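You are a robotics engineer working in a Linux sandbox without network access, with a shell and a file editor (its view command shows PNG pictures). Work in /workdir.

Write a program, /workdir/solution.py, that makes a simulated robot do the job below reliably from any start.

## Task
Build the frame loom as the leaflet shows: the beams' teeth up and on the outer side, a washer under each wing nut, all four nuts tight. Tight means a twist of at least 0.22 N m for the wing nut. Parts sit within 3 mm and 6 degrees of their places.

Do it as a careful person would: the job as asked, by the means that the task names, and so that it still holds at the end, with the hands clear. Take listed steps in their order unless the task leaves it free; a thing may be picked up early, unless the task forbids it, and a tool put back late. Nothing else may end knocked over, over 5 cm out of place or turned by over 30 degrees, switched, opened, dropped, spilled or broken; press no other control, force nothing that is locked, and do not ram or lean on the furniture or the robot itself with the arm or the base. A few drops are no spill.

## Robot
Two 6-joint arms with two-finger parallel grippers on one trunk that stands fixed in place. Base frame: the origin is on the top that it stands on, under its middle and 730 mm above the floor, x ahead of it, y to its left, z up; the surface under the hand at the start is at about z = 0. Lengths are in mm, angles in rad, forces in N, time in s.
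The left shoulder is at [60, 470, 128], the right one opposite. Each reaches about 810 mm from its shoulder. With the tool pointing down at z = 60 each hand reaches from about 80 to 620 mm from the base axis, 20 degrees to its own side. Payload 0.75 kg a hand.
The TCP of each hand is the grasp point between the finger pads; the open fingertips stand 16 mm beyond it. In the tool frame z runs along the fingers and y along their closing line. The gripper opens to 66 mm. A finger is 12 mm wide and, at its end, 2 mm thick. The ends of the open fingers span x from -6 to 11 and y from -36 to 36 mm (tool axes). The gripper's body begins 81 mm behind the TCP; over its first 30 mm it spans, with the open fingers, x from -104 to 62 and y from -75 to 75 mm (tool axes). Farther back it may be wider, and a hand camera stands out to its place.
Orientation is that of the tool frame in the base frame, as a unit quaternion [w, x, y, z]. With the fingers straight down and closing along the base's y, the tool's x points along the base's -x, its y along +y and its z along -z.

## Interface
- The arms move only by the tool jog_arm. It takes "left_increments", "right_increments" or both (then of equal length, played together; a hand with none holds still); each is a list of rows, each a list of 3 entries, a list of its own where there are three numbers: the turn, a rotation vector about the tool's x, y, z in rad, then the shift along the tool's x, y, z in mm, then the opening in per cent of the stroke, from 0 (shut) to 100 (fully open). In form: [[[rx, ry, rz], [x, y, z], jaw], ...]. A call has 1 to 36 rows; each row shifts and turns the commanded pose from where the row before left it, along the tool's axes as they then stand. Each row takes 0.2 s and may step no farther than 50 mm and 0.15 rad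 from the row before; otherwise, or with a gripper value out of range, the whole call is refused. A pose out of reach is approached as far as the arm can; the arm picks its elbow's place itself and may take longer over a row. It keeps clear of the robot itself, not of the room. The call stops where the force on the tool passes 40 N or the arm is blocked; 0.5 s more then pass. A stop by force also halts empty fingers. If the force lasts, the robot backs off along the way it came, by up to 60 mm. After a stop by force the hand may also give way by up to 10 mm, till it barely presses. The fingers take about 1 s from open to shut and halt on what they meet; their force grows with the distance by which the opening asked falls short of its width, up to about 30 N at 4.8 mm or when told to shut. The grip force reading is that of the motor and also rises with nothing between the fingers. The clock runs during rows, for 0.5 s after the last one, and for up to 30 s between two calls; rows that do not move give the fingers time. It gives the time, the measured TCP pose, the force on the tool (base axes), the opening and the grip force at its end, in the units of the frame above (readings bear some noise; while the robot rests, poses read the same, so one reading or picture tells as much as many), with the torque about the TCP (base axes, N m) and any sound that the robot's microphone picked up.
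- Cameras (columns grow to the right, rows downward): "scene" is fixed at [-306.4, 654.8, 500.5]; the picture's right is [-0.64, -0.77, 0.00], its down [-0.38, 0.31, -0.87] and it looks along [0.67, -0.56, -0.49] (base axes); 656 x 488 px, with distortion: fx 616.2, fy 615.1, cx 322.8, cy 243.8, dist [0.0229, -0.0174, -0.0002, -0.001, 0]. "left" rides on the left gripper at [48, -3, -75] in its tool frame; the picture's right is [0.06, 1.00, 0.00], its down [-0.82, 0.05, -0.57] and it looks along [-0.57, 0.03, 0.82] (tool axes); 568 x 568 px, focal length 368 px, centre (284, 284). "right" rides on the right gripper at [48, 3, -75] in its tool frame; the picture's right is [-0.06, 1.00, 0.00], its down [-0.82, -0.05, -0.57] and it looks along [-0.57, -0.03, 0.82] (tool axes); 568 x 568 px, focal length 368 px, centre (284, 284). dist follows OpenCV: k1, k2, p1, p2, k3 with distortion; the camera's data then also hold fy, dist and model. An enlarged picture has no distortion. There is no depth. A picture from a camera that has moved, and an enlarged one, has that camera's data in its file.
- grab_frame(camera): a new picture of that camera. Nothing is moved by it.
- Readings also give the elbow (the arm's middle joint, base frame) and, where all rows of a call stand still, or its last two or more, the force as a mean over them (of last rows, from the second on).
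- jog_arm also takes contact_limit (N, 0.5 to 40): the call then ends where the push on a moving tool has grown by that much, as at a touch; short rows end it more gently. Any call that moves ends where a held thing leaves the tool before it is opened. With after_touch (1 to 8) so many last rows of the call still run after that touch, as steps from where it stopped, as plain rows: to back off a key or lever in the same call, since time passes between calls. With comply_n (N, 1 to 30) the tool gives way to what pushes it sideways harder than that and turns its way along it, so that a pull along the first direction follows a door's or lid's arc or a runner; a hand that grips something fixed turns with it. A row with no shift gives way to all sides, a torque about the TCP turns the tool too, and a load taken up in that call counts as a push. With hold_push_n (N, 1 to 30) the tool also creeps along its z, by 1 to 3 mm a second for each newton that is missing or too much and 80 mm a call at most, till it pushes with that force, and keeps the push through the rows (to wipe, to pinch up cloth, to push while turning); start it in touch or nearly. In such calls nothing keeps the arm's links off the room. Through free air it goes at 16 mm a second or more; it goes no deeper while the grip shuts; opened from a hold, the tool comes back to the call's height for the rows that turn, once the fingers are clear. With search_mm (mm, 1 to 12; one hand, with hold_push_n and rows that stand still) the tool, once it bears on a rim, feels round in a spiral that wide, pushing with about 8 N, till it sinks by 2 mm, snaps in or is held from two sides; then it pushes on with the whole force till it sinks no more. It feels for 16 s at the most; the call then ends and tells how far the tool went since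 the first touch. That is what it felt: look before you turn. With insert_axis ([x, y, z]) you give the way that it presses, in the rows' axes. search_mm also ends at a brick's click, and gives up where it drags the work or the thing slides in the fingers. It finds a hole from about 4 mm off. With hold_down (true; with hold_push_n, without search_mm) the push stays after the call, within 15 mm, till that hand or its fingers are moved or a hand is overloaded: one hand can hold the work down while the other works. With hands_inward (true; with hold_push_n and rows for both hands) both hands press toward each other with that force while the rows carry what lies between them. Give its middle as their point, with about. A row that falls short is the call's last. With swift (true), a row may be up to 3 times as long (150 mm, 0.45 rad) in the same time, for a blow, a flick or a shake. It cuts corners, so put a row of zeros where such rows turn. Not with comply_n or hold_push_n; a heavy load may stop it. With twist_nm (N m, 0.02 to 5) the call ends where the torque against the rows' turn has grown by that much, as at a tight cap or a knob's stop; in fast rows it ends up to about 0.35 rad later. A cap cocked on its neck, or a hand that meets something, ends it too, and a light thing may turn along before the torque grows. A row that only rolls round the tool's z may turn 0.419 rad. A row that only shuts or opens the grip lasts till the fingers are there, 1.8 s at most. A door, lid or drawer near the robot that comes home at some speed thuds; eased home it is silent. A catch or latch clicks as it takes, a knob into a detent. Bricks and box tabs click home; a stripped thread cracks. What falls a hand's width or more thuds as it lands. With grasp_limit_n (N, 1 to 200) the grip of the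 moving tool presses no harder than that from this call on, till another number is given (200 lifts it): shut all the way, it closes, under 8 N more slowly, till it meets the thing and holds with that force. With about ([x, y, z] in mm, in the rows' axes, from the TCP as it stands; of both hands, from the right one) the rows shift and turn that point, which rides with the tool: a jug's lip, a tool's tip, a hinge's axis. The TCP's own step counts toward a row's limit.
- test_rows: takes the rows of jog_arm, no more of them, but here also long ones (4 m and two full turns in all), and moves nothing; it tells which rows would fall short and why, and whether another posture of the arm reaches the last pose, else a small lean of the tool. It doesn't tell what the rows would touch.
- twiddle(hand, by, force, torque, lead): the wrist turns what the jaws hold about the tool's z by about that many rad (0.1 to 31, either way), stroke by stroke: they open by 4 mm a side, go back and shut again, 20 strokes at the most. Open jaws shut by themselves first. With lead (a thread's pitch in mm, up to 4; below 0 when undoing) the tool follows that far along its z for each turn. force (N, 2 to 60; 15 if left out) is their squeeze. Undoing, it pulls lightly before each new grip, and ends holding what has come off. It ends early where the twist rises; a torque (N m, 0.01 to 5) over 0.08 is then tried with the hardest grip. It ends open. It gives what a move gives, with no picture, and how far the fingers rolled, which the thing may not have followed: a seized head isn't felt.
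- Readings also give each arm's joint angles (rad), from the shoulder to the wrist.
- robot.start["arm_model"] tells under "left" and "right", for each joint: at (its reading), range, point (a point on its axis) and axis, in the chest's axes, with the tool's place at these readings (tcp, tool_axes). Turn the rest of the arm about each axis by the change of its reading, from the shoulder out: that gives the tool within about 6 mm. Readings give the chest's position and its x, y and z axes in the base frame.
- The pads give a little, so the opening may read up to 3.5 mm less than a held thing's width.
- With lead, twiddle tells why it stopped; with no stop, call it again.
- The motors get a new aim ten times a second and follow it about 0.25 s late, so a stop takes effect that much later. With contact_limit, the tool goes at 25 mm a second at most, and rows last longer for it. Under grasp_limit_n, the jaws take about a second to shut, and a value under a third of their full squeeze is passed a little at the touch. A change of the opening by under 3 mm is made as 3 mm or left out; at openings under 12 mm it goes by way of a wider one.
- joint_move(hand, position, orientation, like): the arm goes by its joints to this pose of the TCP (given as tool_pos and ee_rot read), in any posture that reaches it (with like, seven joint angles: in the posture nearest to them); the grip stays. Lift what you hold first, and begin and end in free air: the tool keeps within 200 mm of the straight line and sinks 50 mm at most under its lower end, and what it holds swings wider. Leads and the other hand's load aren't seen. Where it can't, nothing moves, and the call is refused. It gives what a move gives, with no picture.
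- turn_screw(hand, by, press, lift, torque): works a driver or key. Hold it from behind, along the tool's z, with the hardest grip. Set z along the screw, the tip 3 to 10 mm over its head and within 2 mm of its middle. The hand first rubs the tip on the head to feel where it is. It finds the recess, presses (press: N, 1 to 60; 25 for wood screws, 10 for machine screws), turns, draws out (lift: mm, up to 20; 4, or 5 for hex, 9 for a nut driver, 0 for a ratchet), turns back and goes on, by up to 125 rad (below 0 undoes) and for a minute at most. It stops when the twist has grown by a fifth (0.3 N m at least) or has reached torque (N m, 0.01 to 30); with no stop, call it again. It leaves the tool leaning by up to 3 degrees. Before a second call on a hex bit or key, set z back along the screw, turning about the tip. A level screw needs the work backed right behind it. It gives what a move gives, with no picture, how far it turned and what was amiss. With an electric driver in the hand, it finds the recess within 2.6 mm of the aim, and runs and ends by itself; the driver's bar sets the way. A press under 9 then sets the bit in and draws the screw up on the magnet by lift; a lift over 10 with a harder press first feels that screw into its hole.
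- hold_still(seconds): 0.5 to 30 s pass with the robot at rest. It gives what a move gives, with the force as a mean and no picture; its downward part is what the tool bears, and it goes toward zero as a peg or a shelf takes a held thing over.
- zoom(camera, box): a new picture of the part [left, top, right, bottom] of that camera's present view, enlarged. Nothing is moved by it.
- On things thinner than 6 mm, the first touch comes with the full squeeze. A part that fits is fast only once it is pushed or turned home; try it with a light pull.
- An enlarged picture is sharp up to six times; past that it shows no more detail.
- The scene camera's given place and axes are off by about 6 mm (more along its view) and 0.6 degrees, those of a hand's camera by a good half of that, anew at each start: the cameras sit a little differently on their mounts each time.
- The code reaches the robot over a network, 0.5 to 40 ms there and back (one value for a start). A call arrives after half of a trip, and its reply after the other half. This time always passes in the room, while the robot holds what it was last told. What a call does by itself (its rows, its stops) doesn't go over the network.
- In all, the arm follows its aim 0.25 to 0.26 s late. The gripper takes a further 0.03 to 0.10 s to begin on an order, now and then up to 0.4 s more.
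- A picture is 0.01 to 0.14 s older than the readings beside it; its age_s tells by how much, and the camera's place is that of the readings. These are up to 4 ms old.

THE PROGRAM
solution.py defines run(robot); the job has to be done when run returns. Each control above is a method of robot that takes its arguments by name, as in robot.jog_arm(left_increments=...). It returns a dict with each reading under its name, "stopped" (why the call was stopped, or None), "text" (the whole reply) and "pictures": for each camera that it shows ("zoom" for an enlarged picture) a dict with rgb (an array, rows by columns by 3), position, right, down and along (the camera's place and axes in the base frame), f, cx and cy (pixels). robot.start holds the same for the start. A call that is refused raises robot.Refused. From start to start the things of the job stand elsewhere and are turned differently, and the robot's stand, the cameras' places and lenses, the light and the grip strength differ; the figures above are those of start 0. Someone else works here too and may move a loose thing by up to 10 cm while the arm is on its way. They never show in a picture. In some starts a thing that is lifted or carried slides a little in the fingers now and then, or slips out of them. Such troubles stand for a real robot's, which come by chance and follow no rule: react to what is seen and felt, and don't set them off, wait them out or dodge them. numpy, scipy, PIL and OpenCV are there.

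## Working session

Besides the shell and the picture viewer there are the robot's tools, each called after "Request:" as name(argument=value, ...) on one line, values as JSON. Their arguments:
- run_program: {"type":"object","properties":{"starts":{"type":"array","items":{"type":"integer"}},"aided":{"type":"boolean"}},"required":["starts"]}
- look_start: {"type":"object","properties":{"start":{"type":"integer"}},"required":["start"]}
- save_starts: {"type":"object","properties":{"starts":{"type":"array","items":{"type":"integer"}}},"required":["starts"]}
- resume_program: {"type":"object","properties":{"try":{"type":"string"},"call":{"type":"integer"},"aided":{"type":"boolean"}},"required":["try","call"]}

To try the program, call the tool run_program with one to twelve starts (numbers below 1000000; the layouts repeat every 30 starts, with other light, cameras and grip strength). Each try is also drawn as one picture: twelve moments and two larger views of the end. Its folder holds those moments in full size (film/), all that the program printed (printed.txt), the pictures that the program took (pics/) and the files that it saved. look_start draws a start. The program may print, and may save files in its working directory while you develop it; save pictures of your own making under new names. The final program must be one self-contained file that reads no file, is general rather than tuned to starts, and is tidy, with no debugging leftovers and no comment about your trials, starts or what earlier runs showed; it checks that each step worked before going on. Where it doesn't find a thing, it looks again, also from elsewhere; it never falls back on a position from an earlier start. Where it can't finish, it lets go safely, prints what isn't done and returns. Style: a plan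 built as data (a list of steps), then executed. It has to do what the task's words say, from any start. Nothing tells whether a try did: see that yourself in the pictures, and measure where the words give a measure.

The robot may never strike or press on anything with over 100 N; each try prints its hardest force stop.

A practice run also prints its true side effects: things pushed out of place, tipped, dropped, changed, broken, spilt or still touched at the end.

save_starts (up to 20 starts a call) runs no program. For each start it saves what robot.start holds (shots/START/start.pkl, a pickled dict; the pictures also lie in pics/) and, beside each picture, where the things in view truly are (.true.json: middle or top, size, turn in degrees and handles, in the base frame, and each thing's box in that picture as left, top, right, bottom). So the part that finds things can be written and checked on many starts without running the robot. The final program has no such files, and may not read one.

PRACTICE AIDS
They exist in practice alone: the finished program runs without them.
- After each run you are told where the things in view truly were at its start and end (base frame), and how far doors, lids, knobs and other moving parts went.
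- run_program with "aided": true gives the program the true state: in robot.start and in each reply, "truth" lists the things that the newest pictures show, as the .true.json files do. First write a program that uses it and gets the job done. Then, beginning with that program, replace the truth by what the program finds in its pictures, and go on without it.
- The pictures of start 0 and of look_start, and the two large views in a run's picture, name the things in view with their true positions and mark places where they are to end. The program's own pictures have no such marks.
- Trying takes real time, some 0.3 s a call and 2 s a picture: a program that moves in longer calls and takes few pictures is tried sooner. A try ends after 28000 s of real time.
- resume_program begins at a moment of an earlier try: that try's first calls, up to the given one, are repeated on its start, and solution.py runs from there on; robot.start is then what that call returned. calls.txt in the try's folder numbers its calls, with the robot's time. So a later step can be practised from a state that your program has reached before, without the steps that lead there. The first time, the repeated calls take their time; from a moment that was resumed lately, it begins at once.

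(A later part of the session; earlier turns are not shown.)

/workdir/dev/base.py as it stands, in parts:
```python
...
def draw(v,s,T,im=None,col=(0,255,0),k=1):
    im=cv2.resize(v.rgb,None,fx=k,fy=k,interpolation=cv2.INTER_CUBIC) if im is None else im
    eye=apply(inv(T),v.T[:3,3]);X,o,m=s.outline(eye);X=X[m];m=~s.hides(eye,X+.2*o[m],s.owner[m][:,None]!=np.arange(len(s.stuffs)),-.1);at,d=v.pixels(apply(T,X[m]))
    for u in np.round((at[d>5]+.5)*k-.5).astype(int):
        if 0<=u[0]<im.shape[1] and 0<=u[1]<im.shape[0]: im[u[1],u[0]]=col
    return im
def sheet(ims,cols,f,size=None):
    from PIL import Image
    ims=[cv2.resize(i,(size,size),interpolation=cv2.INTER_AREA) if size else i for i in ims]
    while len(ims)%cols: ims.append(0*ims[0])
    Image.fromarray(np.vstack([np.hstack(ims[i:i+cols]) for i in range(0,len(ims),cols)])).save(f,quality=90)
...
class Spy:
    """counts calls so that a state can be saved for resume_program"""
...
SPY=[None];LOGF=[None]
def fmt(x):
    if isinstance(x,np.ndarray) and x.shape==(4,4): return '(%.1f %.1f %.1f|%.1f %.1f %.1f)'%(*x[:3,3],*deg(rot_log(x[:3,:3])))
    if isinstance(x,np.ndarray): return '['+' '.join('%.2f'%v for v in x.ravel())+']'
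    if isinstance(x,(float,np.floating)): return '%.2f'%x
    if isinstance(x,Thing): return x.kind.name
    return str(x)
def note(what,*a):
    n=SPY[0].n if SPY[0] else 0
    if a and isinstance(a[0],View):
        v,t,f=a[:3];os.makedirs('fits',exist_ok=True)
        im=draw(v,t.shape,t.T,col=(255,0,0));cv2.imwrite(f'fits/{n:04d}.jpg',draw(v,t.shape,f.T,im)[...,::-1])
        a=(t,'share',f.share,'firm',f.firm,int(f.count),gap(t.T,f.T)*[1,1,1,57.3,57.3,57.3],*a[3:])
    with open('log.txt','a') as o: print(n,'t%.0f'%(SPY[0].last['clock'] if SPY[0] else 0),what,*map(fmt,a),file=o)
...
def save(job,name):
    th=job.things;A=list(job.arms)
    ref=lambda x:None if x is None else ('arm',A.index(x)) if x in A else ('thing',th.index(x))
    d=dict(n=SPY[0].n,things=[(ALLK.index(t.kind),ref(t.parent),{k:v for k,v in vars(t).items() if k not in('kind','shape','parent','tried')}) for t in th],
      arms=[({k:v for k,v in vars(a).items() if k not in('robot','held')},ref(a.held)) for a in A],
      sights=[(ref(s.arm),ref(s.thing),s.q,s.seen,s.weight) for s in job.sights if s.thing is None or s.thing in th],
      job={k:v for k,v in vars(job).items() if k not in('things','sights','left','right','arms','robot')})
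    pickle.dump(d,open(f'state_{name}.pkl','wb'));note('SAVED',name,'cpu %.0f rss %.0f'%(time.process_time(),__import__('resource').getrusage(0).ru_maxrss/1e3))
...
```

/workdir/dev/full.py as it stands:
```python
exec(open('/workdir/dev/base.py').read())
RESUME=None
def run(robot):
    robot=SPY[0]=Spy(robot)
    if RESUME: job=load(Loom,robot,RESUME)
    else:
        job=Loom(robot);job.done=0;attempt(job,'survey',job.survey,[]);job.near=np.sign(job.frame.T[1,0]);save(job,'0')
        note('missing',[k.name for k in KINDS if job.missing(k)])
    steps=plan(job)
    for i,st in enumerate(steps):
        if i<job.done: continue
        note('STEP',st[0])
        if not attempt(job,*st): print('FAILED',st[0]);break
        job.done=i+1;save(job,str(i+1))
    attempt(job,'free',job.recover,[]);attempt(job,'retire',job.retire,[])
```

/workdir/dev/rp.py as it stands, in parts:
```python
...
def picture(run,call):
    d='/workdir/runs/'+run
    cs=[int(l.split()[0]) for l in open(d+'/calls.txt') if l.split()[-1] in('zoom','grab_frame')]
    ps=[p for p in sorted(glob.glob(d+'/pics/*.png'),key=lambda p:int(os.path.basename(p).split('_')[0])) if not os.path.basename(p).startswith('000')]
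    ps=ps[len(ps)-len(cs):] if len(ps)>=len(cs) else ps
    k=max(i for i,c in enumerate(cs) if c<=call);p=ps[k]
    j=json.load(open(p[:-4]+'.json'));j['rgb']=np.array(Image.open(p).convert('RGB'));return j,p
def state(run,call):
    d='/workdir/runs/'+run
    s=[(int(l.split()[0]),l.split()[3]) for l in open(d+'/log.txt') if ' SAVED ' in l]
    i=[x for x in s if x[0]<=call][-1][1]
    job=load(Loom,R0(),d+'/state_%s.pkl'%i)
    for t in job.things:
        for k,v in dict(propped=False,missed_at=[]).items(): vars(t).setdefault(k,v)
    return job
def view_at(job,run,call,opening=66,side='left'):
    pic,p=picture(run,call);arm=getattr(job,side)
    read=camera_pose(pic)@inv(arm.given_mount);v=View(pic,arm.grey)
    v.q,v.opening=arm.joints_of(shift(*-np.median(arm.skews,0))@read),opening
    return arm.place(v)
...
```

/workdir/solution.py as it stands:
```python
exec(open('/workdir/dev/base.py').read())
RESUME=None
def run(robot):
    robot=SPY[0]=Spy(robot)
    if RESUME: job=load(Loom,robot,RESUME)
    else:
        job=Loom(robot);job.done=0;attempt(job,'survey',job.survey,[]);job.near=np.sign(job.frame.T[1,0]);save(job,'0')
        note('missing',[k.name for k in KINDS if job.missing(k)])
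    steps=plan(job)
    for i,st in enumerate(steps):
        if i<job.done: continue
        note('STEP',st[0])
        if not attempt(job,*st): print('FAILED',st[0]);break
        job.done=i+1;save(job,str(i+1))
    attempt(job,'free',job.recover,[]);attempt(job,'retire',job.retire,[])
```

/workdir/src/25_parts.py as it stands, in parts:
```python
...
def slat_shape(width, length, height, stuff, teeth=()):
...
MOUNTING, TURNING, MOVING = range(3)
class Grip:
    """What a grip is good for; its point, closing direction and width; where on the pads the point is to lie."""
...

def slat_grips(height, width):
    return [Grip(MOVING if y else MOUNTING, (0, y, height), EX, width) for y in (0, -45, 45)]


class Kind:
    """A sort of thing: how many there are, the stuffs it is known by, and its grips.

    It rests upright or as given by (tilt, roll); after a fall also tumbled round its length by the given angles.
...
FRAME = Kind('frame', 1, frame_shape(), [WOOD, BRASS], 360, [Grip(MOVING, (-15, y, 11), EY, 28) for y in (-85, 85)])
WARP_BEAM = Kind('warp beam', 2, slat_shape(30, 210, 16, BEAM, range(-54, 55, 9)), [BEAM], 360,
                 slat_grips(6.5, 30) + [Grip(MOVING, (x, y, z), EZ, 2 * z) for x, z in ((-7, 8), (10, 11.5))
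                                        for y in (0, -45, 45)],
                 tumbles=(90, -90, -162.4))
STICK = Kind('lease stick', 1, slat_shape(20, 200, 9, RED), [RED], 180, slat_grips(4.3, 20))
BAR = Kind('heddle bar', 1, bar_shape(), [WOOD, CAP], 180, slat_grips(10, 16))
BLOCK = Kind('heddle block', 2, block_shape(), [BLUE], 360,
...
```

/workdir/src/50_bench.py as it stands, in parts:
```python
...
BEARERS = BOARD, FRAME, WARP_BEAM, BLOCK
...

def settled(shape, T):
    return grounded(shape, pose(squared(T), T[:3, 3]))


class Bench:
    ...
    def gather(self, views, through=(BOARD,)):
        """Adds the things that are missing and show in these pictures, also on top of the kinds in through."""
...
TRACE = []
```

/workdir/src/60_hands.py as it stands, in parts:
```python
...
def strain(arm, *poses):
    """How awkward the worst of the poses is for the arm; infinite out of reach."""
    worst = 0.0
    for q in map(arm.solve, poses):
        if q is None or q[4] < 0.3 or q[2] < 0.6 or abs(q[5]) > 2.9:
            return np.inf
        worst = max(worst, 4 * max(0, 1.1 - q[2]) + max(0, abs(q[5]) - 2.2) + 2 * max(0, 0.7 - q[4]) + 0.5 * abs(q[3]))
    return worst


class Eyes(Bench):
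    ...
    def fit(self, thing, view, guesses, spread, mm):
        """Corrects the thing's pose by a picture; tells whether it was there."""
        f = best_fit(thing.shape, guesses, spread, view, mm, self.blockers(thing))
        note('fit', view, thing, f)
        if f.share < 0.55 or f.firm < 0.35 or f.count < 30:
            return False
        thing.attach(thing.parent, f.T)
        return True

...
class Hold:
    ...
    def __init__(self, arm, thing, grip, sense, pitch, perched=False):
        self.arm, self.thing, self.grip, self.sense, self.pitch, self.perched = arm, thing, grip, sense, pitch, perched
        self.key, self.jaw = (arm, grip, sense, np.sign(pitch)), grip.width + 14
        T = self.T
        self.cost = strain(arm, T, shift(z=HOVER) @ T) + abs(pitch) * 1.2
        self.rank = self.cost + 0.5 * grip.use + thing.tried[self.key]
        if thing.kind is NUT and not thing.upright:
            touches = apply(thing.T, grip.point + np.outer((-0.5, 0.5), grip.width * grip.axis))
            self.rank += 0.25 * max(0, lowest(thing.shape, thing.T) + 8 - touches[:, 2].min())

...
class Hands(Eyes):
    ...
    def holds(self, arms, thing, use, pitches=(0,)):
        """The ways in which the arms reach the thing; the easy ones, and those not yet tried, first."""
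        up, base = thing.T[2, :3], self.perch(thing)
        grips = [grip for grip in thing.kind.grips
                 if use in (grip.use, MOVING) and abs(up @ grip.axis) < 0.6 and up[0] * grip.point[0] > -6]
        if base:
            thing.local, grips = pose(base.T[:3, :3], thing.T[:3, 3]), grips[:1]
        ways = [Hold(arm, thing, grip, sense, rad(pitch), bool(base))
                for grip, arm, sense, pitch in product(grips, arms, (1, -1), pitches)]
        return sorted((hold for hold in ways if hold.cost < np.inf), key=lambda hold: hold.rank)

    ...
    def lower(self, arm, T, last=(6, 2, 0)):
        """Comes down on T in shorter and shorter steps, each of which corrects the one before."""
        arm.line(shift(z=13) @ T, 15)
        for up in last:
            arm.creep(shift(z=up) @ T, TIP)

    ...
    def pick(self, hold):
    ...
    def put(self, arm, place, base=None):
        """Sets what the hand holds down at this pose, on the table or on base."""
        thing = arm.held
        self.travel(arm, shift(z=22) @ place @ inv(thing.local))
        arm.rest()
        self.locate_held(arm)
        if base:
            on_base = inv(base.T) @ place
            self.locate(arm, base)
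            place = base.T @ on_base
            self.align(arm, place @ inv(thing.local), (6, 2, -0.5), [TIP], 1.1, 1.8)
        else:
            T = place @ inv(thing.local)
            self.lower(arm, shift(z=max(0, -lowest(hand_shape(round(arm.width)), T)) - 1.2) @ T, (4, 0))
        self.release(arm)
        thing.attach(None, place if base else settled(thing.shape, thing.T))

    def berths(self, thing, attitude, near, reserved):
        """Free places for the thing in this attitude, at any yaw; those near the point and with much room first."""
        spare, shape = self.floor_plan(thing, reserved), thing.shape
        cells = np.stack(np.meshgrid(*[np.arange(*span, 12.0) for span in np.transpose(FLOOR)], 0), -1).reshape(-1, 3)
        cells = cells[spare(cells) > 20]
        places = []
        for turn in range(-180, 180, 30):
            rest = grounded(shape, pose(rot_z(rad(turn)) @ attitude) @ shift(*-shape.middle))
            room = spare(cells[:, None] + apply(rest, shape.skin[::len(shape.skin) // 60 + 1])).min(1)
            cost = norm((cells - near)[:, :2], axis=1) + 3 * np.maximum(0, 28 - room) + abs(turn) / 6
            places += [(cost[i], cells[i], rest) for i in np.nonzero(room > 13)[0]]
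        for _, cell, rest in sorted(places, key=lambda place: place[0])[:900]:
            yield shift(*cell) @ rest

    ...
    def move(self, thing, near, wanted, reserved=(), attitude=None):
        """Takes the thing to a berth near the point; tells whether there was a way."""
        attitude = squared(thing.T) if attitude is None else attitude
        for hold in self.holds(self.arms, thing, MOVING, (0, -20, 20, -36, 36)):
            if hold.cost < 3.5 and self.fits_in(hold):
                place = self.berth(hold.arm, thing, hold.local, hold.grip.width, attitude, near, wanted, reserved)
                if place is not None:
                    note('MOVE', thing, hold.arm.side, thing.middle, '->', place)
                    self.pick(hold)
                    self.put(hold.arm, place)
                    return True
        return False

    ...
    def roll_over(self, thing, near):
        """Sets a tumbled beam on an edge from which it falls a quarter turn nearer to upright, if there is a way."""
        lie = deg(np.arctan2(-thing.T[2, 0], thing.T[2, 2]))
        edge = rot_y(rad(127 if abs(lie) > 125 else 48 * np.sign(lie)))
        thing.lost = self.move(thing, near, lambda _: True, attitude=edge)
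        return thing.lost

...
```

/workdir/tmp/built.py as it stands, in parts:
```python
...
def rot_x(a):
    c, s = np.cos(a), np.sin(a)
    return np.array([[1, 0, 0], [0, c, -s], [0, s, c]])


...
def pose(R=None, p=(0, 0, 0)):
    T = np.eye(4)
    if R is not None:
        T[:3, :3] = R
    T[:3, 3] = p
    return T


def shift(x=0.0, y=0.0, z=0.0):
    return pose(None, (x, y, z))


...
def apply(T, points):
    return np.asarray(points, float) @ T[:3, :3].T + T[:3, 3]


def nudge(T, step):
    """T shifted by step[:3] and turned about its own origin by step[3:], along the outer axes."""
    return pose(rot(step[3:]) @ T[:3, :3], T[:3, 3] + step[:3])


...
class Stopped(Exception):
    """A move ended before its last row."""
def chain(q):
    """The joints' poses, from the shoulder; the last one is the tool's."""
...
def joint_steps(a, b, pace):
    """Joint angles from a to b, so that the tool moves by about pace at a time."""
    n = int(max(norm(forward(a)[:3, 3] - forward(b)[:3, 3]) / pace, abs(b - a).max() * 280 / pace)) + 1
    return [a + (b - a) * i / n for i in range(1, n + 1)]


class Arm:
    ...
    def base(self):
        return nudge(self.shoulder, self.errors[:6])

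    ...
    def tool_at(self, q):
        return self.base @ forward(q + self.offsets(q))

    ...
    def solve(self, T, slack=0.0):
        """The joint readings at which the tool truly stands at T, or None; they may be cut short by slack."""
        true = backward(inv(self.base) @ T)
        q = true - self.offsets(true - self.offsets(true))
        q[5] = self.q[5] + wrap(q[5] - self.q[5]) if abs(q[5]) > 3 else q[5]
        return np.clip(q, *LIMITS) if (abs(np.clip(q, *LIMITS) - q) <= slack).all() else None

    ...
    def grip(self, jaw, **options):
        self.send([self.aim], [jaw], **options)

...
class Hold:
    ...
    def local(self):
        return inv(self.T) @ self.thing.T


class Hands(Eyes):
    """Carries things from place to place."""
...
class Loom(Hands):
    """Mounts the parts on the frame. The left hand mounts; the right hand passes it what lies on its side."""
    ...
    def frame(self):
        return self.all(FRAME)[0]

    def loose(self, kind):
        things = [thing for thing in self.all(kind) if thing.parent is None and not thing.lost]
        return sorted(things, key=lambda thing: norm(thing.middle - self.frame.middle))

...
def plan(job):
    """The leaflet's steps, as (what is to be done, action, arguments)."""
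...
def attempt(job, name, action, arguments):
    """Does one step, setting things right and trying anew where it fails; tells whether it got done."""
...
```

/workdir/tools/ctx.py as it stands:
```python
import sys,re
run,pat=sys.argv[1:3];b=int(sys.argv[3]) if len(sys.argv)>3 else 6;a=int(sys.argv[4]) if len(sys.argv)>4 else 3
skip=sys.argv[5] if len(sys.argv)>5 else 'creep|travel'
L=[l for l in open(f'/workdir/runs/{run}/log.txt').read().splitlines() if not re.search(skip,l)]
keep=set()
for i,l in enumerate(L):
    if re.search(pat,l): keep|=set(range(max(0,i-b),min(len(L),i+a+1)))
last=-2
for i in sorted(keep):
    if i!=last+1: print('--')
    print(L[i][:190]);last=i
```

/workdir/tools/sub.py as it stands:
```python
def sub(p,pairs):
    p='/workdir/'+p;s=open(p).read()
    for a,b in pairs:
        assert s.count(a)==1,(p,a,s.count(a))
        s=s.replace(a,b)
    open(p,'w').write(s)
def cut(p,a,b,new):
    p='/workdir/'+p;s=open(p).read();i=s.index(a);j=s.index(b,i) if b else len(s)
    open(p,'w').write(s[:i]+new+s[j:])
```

```bash
cd /workdir && cat dev/rp.py; cat dev/t41.py; python3 tools/ctx.py 032_start36 "out of reach" 9 1 "creep" | head -40; sed -n 770,776p runs/032_start36/calls.txt | cut -c1-300; ls runs/032_start36 | head -30
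```

```text
exec(open('/workdir/dev/base.py').read())
import re
from PIL import Image
def note(*a): pass
class R0:
    n=0
def picture(run,call):
    d='/workdir/runs/'+run
    cs=[int(l.split()[0]) for l in open(d+'/calls.txt') if l.split()[-1] in('zoom','grab_frame')]
    ps=[p for p in sorted(glob.glob(d+'/pics/*.png'),key=lambda p:int(os.path.basename(p).split('_')[0])) if not os.path.basename(p).startswith('000')]
    ps=ps[len(ps)-len(cs):] if len(ps)>=len(cs) else ps
    k=max(i for i,c in enumerate(cs) if c<=call);p=ps[k]
    j=json.load(open(p[:-4]+'.json'));j['rgb']=np.array(Image.open(p).convert('RGB'));return j,p
def state(run,call):
    d='/workdir/runs/'+run
    s=[(int(l.split()[0]),l.split()[3]) for l in open(d+'/log.txt') if ' SAVED ' in l]
    i=[x for x in s if x[0]<=call][-1][1]
    job=load(Loom,R0(),d+'/state_%s.pkl'%i)
    for t in job.things:
        for k,v in dict(propped=False,missed_at=[]).items(): vars(t).setdefault(k,v)
    return job
def view_at(job,run,call,opening=66,side='left'):
    pic,p=picture(run,call);arm=getattr(job,side)
    read=camera_pose(pic)@inv(arm.given_mount);v=View(pic,arm.grey)
    v.q,v.opening=arm.joints_of(shift(*-np.median(arm.skews,0))@read),opening
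    return arm.place(v)
def parse(s):
    v=list(map(float,re.findall(r'-?\d+\.\d+',s)));return pose(rot(rad(v[3:6])),v[:3])
def show_edges(f,v,k=1):
    im=cv2.resize(v.rgb,None,fx=k,fy=k)
    for e in f.edges:
        m=misses(e,f.T)[0];at=v.pixels(apply(f.T,e['X']))[0]
        for p,w,mm,l in zip(at,e['weight'],m,e['leeway']):
            cv2.circle(im,tuple(((p+.5)*k-.5).round().astype(int).tolist()),1,(255,0,0) if w==0 else (0,255,0) if abs(mm)<l else (0,0,255),-1)
    return im
exec(open('/workdir/dev/rp.py').read())
ims=[]
for run,call,kind in (('028_start13',113,WARP_BEAM),('028_start29',211,WARP_BEAM),('028_start20',140,WARP_BEAM),('027_start1',172,WARP_BEAM),('028_start1',458,BAR),('028_start1',455,BAR),('027_start18',273,STICK),('027_start29',240,STICK)):
    job=state(run,call);v=view_at(job,run,call)
    t=job.loose(kind)[0];t.lost=True;TRACE.clear();t0=time.time()
    job.gather([v]);job.gather([v],BEARERS)
    print(run,call,'lost' if t.lost else fmt(t.T),'tilt %.0f'%deg(np.arccos(t.T[2,2])),t.propped,'%.1fs'%(time.time()-t0),[('%.2f %.2f sh%.2f fi%.2f'%(x[1],x[8],x[2],x[3])) for x in TRACE if x[0]==kind.name])
    im=v.rgb.copy()
    for x in TRACE:
        if x[0]==kind.name: im=draw(v,kind.shape,x[7],im)
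    ims.append(im)
sheet(ims,4,'/workdir/tmp/a.jpg',400)
--
757 t1015 in hand (-14.9 2.6 9.4|-76.3 52.8 -29.4)
758 t1016 REBASE [0.28 -0.72 0.41 -2.67 -0.24 2.19] 2.80
763 t1022 STAND wing nut right -36.00 22.37 grip 3 [130.66 52.18 7.00] -> (221.5 -50.6 2.6|21.7 5.8 -12.8)
763 t1022 travel left (260.0 470.0 230.0|0.0 180.0 0.0) room 14.00 1
764 t1027 travel right (134.9 49.4 63.8|-155.5 46.2 50.5) room 14.00 1
767 t1034 fit wing nut share 0.88 firm 0.77 261 [0.29 -1.40 -0.21 18.87 0.62 -1.05]
772 t1040 ALIGN 0.74 0.84
772 t1040 grip error (0.1 -0.4 -1.1|0.1 -0.3 0.1)
773 t1041 opening 8.70 10
773 t1041 TROUBLE wing nut 3 a place is out of reach 
775 t1043 travel right (133.9 55.2 45.9|158.9 -58.3 -42.1) room 14.00 1
779 t1045 fit wing nut share 0.77 firm 0.75 56 [-0.36 1.60 0.25 -5.31 2.05 -1.75]
779 t1045 in hand (-12.6 -3.9 23.6|-68.8 117.7 -78.3)
785 t1052 STAND wing nut left -36.00 22.37 grip 4 [129.69 78.38 7.00] -> (218.8 -43.3 2.6|19.9 20.0 130.9)
785 t1052 travel right (260.0 -470.0 230.0|0.0 180.0 0.0) room 14.00 1
786 t1058 travel left (134.0 81.0 63.8|156.5 44.2 -50.8) room 14.00 1
789 t1065 fit wing nut share 0.86 firm 0.75 257 [-0.52 0.94 -0.50 -18.19 1.32 -2.68]
794 t1072 ALIGN 0.82 0.67
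794 t1072 grip error (-0.7 -0.7 -0.3|-0.2 -0.4 0.0)
795 t1073 opening 8.70 10
795 t1073 TROUBLE wing nut 3 a place is out of reach 
797 t1075 travel left (134.6 75.8 45.8|-159.9 -50.2 42.4) room 14.00 1
801 t1077 fit wing nut share 0.29 firm 0.28 20 [-0.74 -0.95 1.43 1.50 -0.44 0.05]
803 t1077 fit wing nut share 0.49 firm 0.43 27 [-1.87 -1.38 -0.88 -0.24 3.53 2.35]
809 t1084 STAND wing nut left -29.00 23.00 grip 1 [128.46 66.36 7.00] -> (201.5 -18.0 2.7|18.0 -18.0 -88.7)
809 t1084 travel left (132.0 66.1 64.0|-173.3 5.6 44.8) room 14.00 1
812 t1086 fit wing nut share 0.82 firm 0.70 229 [0.38 -2.53 -0.96 16.78 0.39 6.88]
817 t1092 ALIGN 0.72 0.94
817 t1092 grip error (-0.5 -0.7 -0.7|-0.1 -0.7 -0.0)
818 t1094 opening 32.50 35
818 t1094 TROUBLE wing nut 3 a place is out of reach 
819 t1095 TROUBLE wing nut 3 stopped in row 1 (left hand): the held thing left the tool; the commanded pose is now the measured one 
770 1037.7 s jog_arm
771 1038.8 s jog_arm
772 1039.9 s jog_arm
773 1040.9 s jog_arm
774 1041.6 s jog_arm
775 1042.7 s jog_arm
776 1043.9 s jog_arm
calls.txt
film
film.png
fits
log.txt
pics
printed.txt
solution.py
state_0.pkl
state_1.pkl
state_10.pkl
state_11.pkl
state_12.pkl
state_13.pkl
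state_14.pkl
state_15.pkl
state_2.pkl
state_3.pkl
state_4.pkl
state_5.pkl
state_6.pkl
state_7.pkl
state_8.pkl
state_9.pkl
```

```bash
cd /workdir && python3 tools/ctx.py 032_start39 "out of reach|fell short|no room" 7 2 "creep"; python3 tools/ctx.py 032_start31 "out of reach" 7 2 "creep"
```

```text
--
488 t640 STAND wing nut right -36.00 22.37 grip 3 [184.36 113.17 7.00] -> (273.2 -7.3 2.6|19.9 -20.0 -130.9)
488 t640 travel left (260.0 470.0 230.0|0.0 -180.0 0.0) room 14.00 1
489 t644 travel right (180.2 110.2 63.8|-44.7 138.0 14.5) room 14.00 1
492 t650 fit wing nut share 0.83 firm 0.78 212 [2.54 0.75 0.23 6.51 15.93 -0.13]
497 t656 ALIGN 0.42 0.81
497 t656 grip error (-0.4 0.5 -0.6|0.2 -0.6 -0.2)
498 t657 opening 8.40 10
498 t657 TROUBLE wing nut 1 a place is out of reach 
500 t659 travel right (177.0 112.4 36.6|-45.3 124.2 0.3) room 14.00 1
504 t661 fit wing nut share 0.57 firm 0.47 34 [0.55 -0.34 -0.46 -1.15 0.18 -0.28]
504 t661 in hand (-11.3 -3.6 25.1|-107.1 107.8 -86.3)
505 t662 TROUBLE wing nut 1 the hand fell short in row 1 (row 1: the arm would meet the robot's body; short by 9.0 mm and 0.017 rad) 
507 t664 travel right (176.5 112.6 36.8|-44.5 123.9 1.4) room 14.00 1
509 t666 TROUBLE wing nut 1 the hand fell short in row 1 (row 1: the arm would meet the robot's body; short by 13.0 mm and 0.017 rad) 
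511 t667 travel right (176.5 112.4 36.8|-45.1 123.6 1.7) room 14.00 1
515 t670 fit wing nut share 0.78 firm 0.77 43 [-0.35 -1.13 0.99 -2.74 -3.94 -1.21]
515 t670 in hand (-11.3 -4.6 23.9|-102.3 111.5 -82.6)
521 t676 STAND wing nut left 29.00 23.00 grip 1 [197.70 111.82 7.00] -> (266.5 -6.0 2.7|18.0 18.0 88.7)
521 t676 travel right (260.0 -470.0 230.0|0.0 -180.0 0.0) room 14.00 1
522 t681 travel left (194.4 103.4 60.9|-132.1 -90.5 -34.2) room 14.00 1
525 t686 fit wing nut share 0.75 firm 0.63 177 [-0.20 -1.66 -0.05 9.18 16.28 -4.20]
525 t686 TROUBLE wing nut 1 there is no room to take the wing nut 
528 t689 STAND wing nut left -36.00 24.53 grip 3 [185.04 114.87 10.65] -> (272.9 -3.7 2.9|27.2 -2.7 -90.0)
528 t689 travel left (180.7 112.3 63.4|-38.2 139.7 12.4) room 14.00 1
--
434 t557 ALIGN 1.14 0.81
434 t557 grip error (0.2 0.8 -1.1|-0.1 -0.0 0.0)
435 t558 opening 8.40 10
435 t558 travel left (285.4 1.1 48.1|70.9 -123.6 -8.4) room 14.00 2
440 t565 fit wing nut share 0.36 firm 0.36 24 [-0.95 0.02 -0.85 -3.85 1.33 3.09]
442 t565 fit wing nut share 0.57 firm 0.59 31 [-1.65 0.98 -4.57 -1.01 -0.38 -4.50]
442 t565 in hand (-10.4 0.7 34.8|-89.5 75.9 -3.5)
442 t565 TROUBLE wing nut 1 the way leads out of reach 
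444 t568 travel left (265.0 -0.6 63.0|0.0 180.0 -0.0) room 14.00 1
448 t572 fit wing nut share 0.67 firm 0.64 32 [0.18 -0.05 -0.63 0.36 0.00 -0.34]
```

```bash
cd /workdir && cat > tmp/e1.py <<'EOF'
exec(open('/workdir/tools/sub.py').read())
sub('src/25_parts.py',[
("""def slat_grips(height, width):
    return [Grip(MOVING if y else MOUNTING, (0, y, height), EX, width) for y in (0, -45, 45)]
""","""def slat_grips(height, width):
    return [Grip(MOVING if y else MOUNTING, (0, y, height), EX, width) for y in (0, -38, 38, -72, 72)]


def side_grips(x, height, span):
    return [Grip(MOVING, (x, y, height / 2), EZ, height) for y in (0, -38, 38, -72, 72) if abs(y) < span]
"""),
("""                 slat_grips(6.5, 30) + [Grip(MOVING, (x, y, z), EZ, 2 * z) for x, z in ((-7, 8), (10, 11.5))
                                        for y in (0, -45, 45)],
                 tumbles=(90, -90, -162.4))
STICK = Kind('lease stick', 1, slat_shape(20, 200, 9, RED), [RED], 180, slat_grips(4.3, 20))
""","""                 slat_grips(6.5, 30) + side_grips(-7, 16, 100) + side_grips(10, 23, 54), tumbles=(90, -90, -162.4))
STICK = Kind('lease stick', 1, slat_shape(20, 200, 9, RED), [RED], 180,
             slat_grips(4.3, 20) + side_grips(0, 9, 100), tumbles=(90,))
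""")])
sub('src/60_hands.py',[
("abs(up @ grip.axis) < 0.6 and","abs(up @ grip.axis) < 0.72 and"),
("self.rank = self.cost + 0.5 * grip.use + thing.tried[self.key]","self.rank = self.cost + 0.5 * grip.use + abs(grip.point[1]) / 150 + thing.tried[self.key]"),
("""        if q is None or q[4] < 0.3 or q[2] < 0.6 or abs(q[5]) > 2.9:
            return np.inf
""","""        if q is None or q[4] < 0.3 or q[2] < 0.6 or abs(q[5]) > 2.9:
            return np.inf
        forearm = apply(arm.shoulder, np.linspace(*(chain(q)[i][:3, 3] for i in (2, 4)), 8))
        if norm(forearm[:, :2], axis=1).min() < 85:
            return np.inf
"""),
("if f.share < 0.55 or f.firm < 0.35 or f.count < 30:","if f.share < 0.55 or f.firm < (0.15 if thing.kind is FRAME else 0.35) or f.count < 30:"),
("""        else:
            T = place @ inv(thing.local)
            self.lower(""","""        else:
            T = turned_like(place, thing.T) @ inv(thing.local)
            self.lower("""),
("""    def berths(self,""","""    def carry(self, hold, place):
        \"\"\"Picks the thing up and sets it down at this pose, but for a turn that it takes in the fingers.\"\"\"
        hand = place @ inv(hold.local)
        self.pick(hold)
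        self.put(hold.arm, turned_like(place, hand @ hold.thing.local))

    def berths(self,"""),
("""thing.middle, '->', place)
                    self.pick(hold)
                    self.put(hold.arm, place)
""","""thing.middle, '->', place)
                    self.carry(hold, place)
"""),
("""'->', place)
                self.pick(hold)
                self.put(hold.arm, place)
""","""'->', place)
                self.carry(hold, place)
"""),
("Sets a tumbled beam on an edge","Sets a tumbled slat on an edge"),
])
sub('src/50_bench.py',[
("""def settled(shape, T):""","""def turned_like(T, other):
    \"\"\"T, turned about the vertical to lie as much like the other pose as it can.\"\"\"
    M = other[:3, :3] @ T[:3, :3].T
    return nudge(T, np.eye(6)[5] * np.arctan2(M[1, 0] - M[0, 1], M[0, 0] + M[1, 1]))


def settled(shape, T):""")])
EOF
python3 tmp/e1.py; cat > dev/t42.py <<'EOF'
exec(open('/workdir/dev/rp.py').read())
ims=[];run='032_start33';kind=STICK
for call,side in ((989,'left'),(992,'left'),(995,'left'),(1006,'left'),(1009,'left'),(1012,'left'),(1064,'left'),(1181,'left')):
    job=state(run,call);pic,p=picture(run,call);side='right' if 'right' in p else 'left';v=view_at(job,run,call,side=side)
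    t=job.loose(kind)[0];t.lost=True;TRACE.clear();t0=time.time()
    job.gather([v]);job.gather([v],BEARERS)
    print(run,call,p[-12:],'lost' if t.lost else fmt(t.T),'tilt %.0f'%deg(np.arccos(t.T[2,2])),t.propped,'%.1fs'%(time.time()-t0),[('%.2f %.2f sh%.2f fi%.2f'%(x[1],x[8],x[2],x[3])) for x in TRACE if x[0]==kind.name])
    im=v.rgb.copy()
    for x in TRACE:
        if x[0]==kind.name: im=draw(v,kind.shape,x[7],im)
    ims.append(im)
sheet(ims,4,'/workdir/tmp/a.jpg',400)
EOF
python3 dev/t42.py
```

```text
032_start33 989 038_zoom.png lost tilt 0 False 1.0s ['1.00 1.00 sh0.42 fi0.98', '1.00 1.00 sh0.42 fi0.98']
032_start33 992 053_left.png (316.1 158.8 30.9|-46.2 53.0 77.2) tilt 64 True 1.3s ['0.84 0.53 sh0.32 fi0.84', '0.84 0.53 sh0.32 fi0.83', '0.93 0.69 sh0.84 fi0.89']
032_start33 995 056_zoom.png (312.7 162.4 22.1|2.0 2.1 85.7) tilt 3 True 1.4s ['0.88 0.37 sh0.24 fi0.95', '0.88 0.37 sh0.24 fi0.95', '0.90 0.36 sh0.48 fi0.95']
032_start33 1006 056_zoom.png (312.7 162.4 22.1|2.0 2.1 85.7) tilt 3 True 1.4s ['0.88 0.37 sh0.24 fi0.95', '0.88 0.37 sh0.24 fi0.95', '0.90 0.36 sh0.48 fi0.95']
032_start33 1009 070_left.png (315.7 158.4 39.6|-63.1 83.2 70.1) tilt 95 True 0.8s ['0.64 0.63 sh0.18 fi0.83', '0.65 0.65 sh0.74 fi0.88']
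032_start33 1012 073_left.png (314.8 157.3 28.3|-63.5 72.9 68.4) tilt 89 True 1.2s ['1.00 1.00 sh0.40 fi0.90', '1.00 1.00 sh0.40 fi0.90', '1.00 1.00 sh0.79 fi0.89']
032_start33 1064 126_left.png (314.2 155.6 26.6|-64.8 71.9 68.1) tilt 89 True 1.0s ['0.98 0.95 sh0.35 fi0.87', '0.99 0.98 sh0.97 fi0.83']
032_start33 1181 245_left.png (313.9 157.8 32.1|-67.0 72.3 66.1) tilt 91 True 0.8s ['0.99 0.99 sh0.20 fi0.79', '0.99 0.99 sh0.86 fi0.83']
```

View /workdir/tmp/a.jpg

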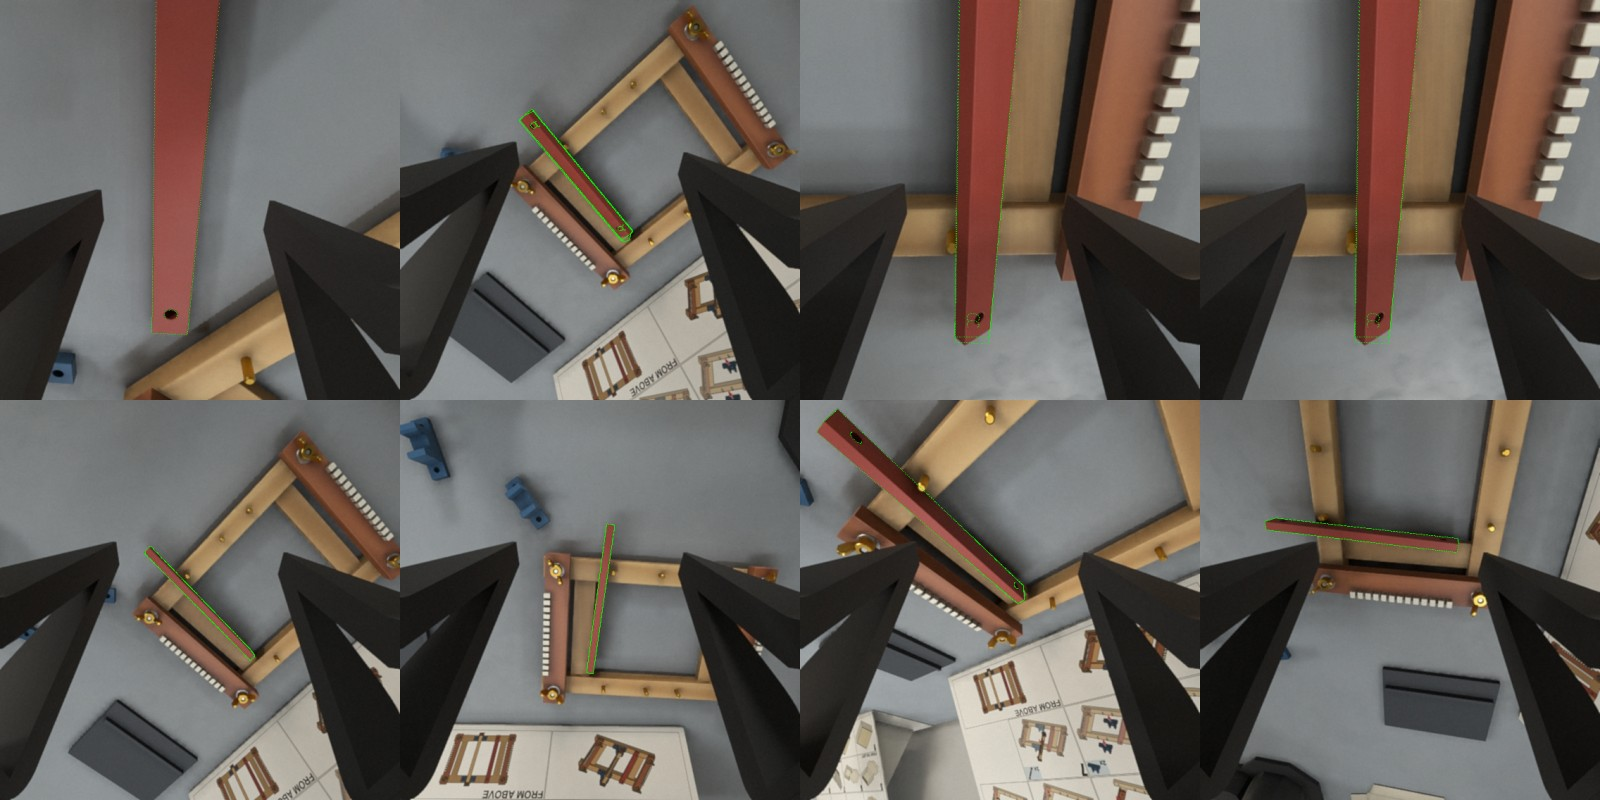

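```bash
cd /workdir && grep SAVED runs/032_start33/log.txt | tail -2; sed "s#RESUME=None#RESUME='/workdir/runs/032_start33/state_11.pkl'#" dev/full.py > solution.py
```

```text
857 t1215 SAVED 10 cpu 23 rss 194
975 t1408 SAVED 11 cpu 25 rss 194
```

Request:
resume_program(try="032_start33", call=975)

```text
start 33: the program ran to its end; ended at 1599 s after 171 calls; force stops 0; side effects: none; picture: runs/033_start33/film.png
truly, at the start (base frame, mm): loom frame middle [382.0, 146.0, 23.0], turned 91.0 degrees; warp beam middle [419.0, 359.0, 12.0], turned -93.0 degrees; warp beam middle [453.0, 432.0, 12.0], turned -88.0 degrees; washer middle [344.0, -78.0, 17.0], turned 90.0 degrees; washer middle [388.0, -78.0, 17.0], turned 90.0 degrees; washer middle [432.0, -78.0, 17.0], turned 90.0 degrees; washer middle [476.0, -78.0, 17.0], turned 90.0 degrees; heddle block middle [195.0, 66.0, 20.0], turned 38.0 degrees; heddle block middle [141.0, -48.0, 20.0], turned -164.0 degrees; heddle bar middle [366.0, 518.0, 12.0], turned 97.0 degrees; lease stick middle [172.0, 228.0, 5.0], turned 41.0 degrees; wing nut middle [285.0, -110.0, 7.0], turned 116.0 degrees; wing nut middle [239.0, -208.0, 7.0], turned 6.0 degrees; wing nut middle [533.0, -174.0, 7.0], turned -149.0 degrees; wing nut middle [290.0, -175.0, 7.0], turned 98.0 degrees; parts board middle [410.0, -110.0, 8.0], turned -90.0 degrees
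truly, at the end (base frame, mm): loom frame middle [360.0, 236.0, 23.0], turned 89.0 degrees; warp beam middle [362.0, 365.0, 31.0], turned 89.0 degrees; warp beam middle [358.0, 106.0, 31.0], turned -91.0 degrees; washer middle [442.0, 104.0, 37.0], turned -1.0 degrees; washer middle [273.0, 108.0, 37.0], turned -31.0 degrees; washer middle [447.0, 364.0, 37.0], turned 153.0 degrees; washer middle [278.0, 367.0, 37.0], turned -158.0 degrees; heddle block middle [445.0, 259.0, 40.0], turned 89.0 degrees; heddle block middle [275.0, 262.0, 40.0], turned -91.0 degrees; heddle bar middle [360.0, 260.0, 52.0], turned 89.0 degrees; lease stick middle [358.0, 175.0, 25.0], turned -91.0 degrees; wing nut middle [442.0, 104.0, 47.0], turned -116.0 degrees; wing nut middle [447.0, 364.0, 47.0], turned -138.0 degrees; wing nut middle [272.0, 107.0, 46.0], turned 28.0 degrees; wing nut middle [277.0, 367.0, 47.0], turned -177.0 degrees; kit box left lid wing middle [259.0, -496.0, 2.0], turned to 0.0 degrees (shut 90.0, open 0.0)
truly, parts that move: kit box left lid wing turns from 90 (shut) to 0 (open) degrees: 0 at the start, 0 to 0 on the way, 0 at the end
lease stick: stopped in row 7 (left hand): the held thing left the tool; the commanded pose is now the measured one
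```

```bash
cd /workdir; grep -v "creep\|travel" runs/033_start33/log.txt | cut -c1-170 | head -40
```

```text
975 t1408 STEP lease stick
978 t1410 fit lease stick share 1.00 firm 1.00 252 [0.33 -0.39 -0.18 0.01 -0.00 0.03]
983 t1416 ALIGN 0.22 0.85
983 t1416 grip error (0.1 -0.4 -0.9|-0.5 -0.2 0.2)
984 t1417 opening 18.80 20
986 t1420 TROUBLE lease stick stopped in row 7 (left hand): the held thing left the tool; the commanded pose is now the measured one 
992 t1426 found lease stick (309.5 164.9 14.6|-0.2 11.7 97.0) 0.92 0.74 True [-45.42 4.72 13.58] 
995 t1432 fit lease stick share 0.99 firm 0.99 262 [-1.61 0.88 0.39 6.95 2.33 -1.28]
1000 t1438 ALIGN 0.08 -0.01
1000 t1438 grip error (0.1 -0.0 0.0|-0.0 0.0 0.2)
1001 t1438 opening 18.80 20
1007 t1450 fit lease stick share 1.00 firm 1.00 221 [-1.06 0.01 1.16 -0.01 -0.12 -0.04]
1007 t1450 in hand (3.6 -0.0 16.1|-122.5 122.4 -9.9)
1008 t1450 fit frame share 0.76 firm 0.74 57 [0.44 -0.26 0.65 -0.08 -0.09 -0.06]
1013 t1456 ALIGN 1.03 -0.64
1018 t1462 ALIGN 1.60 -0.05
1023 t1467 ALIGN 0.47 0.16
1024 t1469 PECK lease stick (0, 0) 4.11 [0.50 -0.20 0.80]
1025 t1471 HOME 0.80 0.76 [1.50 1.60 2.90]
1030 t1475 fit frame share 0.62 firm 0.52 115 [-0.46 -0.14 0.07 -0.07 -0.08 0.03]
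1030 t1475 fit lease stick share 1.00 firm 1.00 220 [-0.26 -0.15 0.17 0.04 0.19 -0.07]
1030 t1475 CONFIRM lease stick True (0.2 -0.3 0.2|-0.2 0.0 -0.1) 20.00
1030 t1475 SAVED 12 cpu 3 rss 103
1030 t1475 STEP heddle block 1
1035 t1483 fit heddle block share 0.90 firm 0.64 290 [-0.01 -0.35 -1.07 -0.01 -0.13 0.24]
1040 t1489 ALIGN 0.58 0.84
1040 t1489 grip error (0.7 0.1 -0.9|-0.1 -0.3 -0.1)
1041 t1490 opening 18.80 20
1046 t1495 fit heddle block share 0.80 firm 0.75 203 [-0.08 -1.10 0.32 -2.51 0.01 -0.13]
1046 t1495 in hand (2.0 -0.1 28.4|179.9 0.2 3.3)
1047 t1495 fit frame share 0.97 firm 0.97 124 [0.38 0.31 0.49 0.17 0.04 -0.00]
1052 t1501 ALIGN 0.48 0.19
1053 t1503 PECK heddle block (0, 0) 3.87 [1.90 -0.40 0.80]
1054 t1505 HOME 0 -0.21 [-0.30 1.20 6.90]
1059 t1508 fit frame share 0.95 firm 0.84 235 [-0.25 0.57 0.24 -0.01 0.07 -0.02]
1059 t1508 fit heddle block share 0.82 firm 0.77 161 [-0.26 -1.26 -0.59 -0.17 0.06 -0.12]
1059 t1508 CONFIRM heddle block True (-1.3 0.2 -0.6|0.1 0.2 -0.1) 20.00
1059 t1508 SAVED 13 cpu 3 rss 103
1059 t1508 STEP heddle block 2
1062 t1512 fit heddle block share 0.91 firm 0.72 315 [-0.28 0.28 0.45 0.17 0.43 -0.25]
```

```bash
cd /workdir && cat > dev/chaos.py <<'EOF'
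exec(open('/workdir/dev/base.py').read())
MODES=[({WASHER:4},('wing nut','lease','heddle')),({NUT:4},('washer','wing nut 4','lease','heddle')),({STICK:3,BLOCK:2,BAR:1},('washer','wing nut'))]
OVER=0.6
def run(robot):
    rng=np.random.default_rng(int(abs(robot.start['left_tool_pos'][0]*1000+robot.start['right_tool_pos'][1]*10)))
    st=int(''.join(c for c in os.getcwd().split('start')[-1] if c.isdigit()) or 0) if 'start' in os.getcwd() else int(rng.integers(3))
    DROP,SKIP=MODES[st%3];print('mode',[k.name for k in DROP])
    pick,follow=Hands.pick,Arm.follow;B={}
    def pick2(s,hold):
        pick(s,hold);k=hold.thing.kind;B.clear()
        if DROP.get(k,0)>0 and rng.random()<0.6: B['n']=int(rng.integers(1,10));B['over']=rng.random()<OVER and hold.arm.side=='left'
    def follow2(a,path,jaw=None,learn=True):
        if a.held and 'n' in B:
            for i,q in enumerate(path):
                p=apply(inv(job.frame.T)@a.tool_at(q),a.held.local[:3,3])
                B['n']-=(abs(p[0])<165 and abs(p[1])<110) if B['over'] else 0.8
                if B['n']<=0:
                    B.clear();follow(a,path[:i+1],jaw,learn);DROP[a.held.kind]-=1
                    if a.held.kind is STICK and a.T[2,3]>60 and rng.random()<.6:
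                        q=a.solve(shift(z=25)@a.T@pose(rot_x(rng.choice([-.6,.6]))))
                        if q is not None: follow(a,joint_steps(a.q,q,30))
                    note('CHAOS',a.held,a.held.T)
                    a.grip(min(STROKE,a.opening+12));raise Stopped('chaos')
        follow(a,path,jaw,learn)
    Hands.pick,Arm.follow=pick2,follow2
    robot=SPY[0]=Spy(robot)
    job=Loom(robot);job.done=0;attempt(job,'survey',job.survey,[]);save(job,'0')
    for i,st in enumerate(plan(job)):
        if st[0].startswith(SKIP): continue
        note('STEP',st[0])
        if st[0].startswith('wing'): st=(st[0],job.mount,st[2])
        if not attempt(job,*st): print('FAILED',st[0]);break
        job.done=i+1;save(job,str(i+1))
        if robot.n>800: break
    attempt(job,'free',job.recover,[]);attempt(job,'retire',job.retire,[])
EOF
cp dev/chaos.py solution.py; timeout 500 python3 dev/fake.py 3 6 2>&1 | tail -8 | cut -c1-250
```

```text
3 5s 492 F:-70,40,-12 M:blockl F:-70,40,-12 M:stickl F:-70,40,-12 p p p p S:nutr36/15/1 S:nutr36/22/4 S:nutr36/22/4 S:nutr-36/22/4
6 6s 520 F:-70,30,24 M:blockr p p p p S:nutl-36/22/3 M:nutr S:nutr36/16/1 S:nutr36/22/3 S:nutr36/22/3 M:blockr
```

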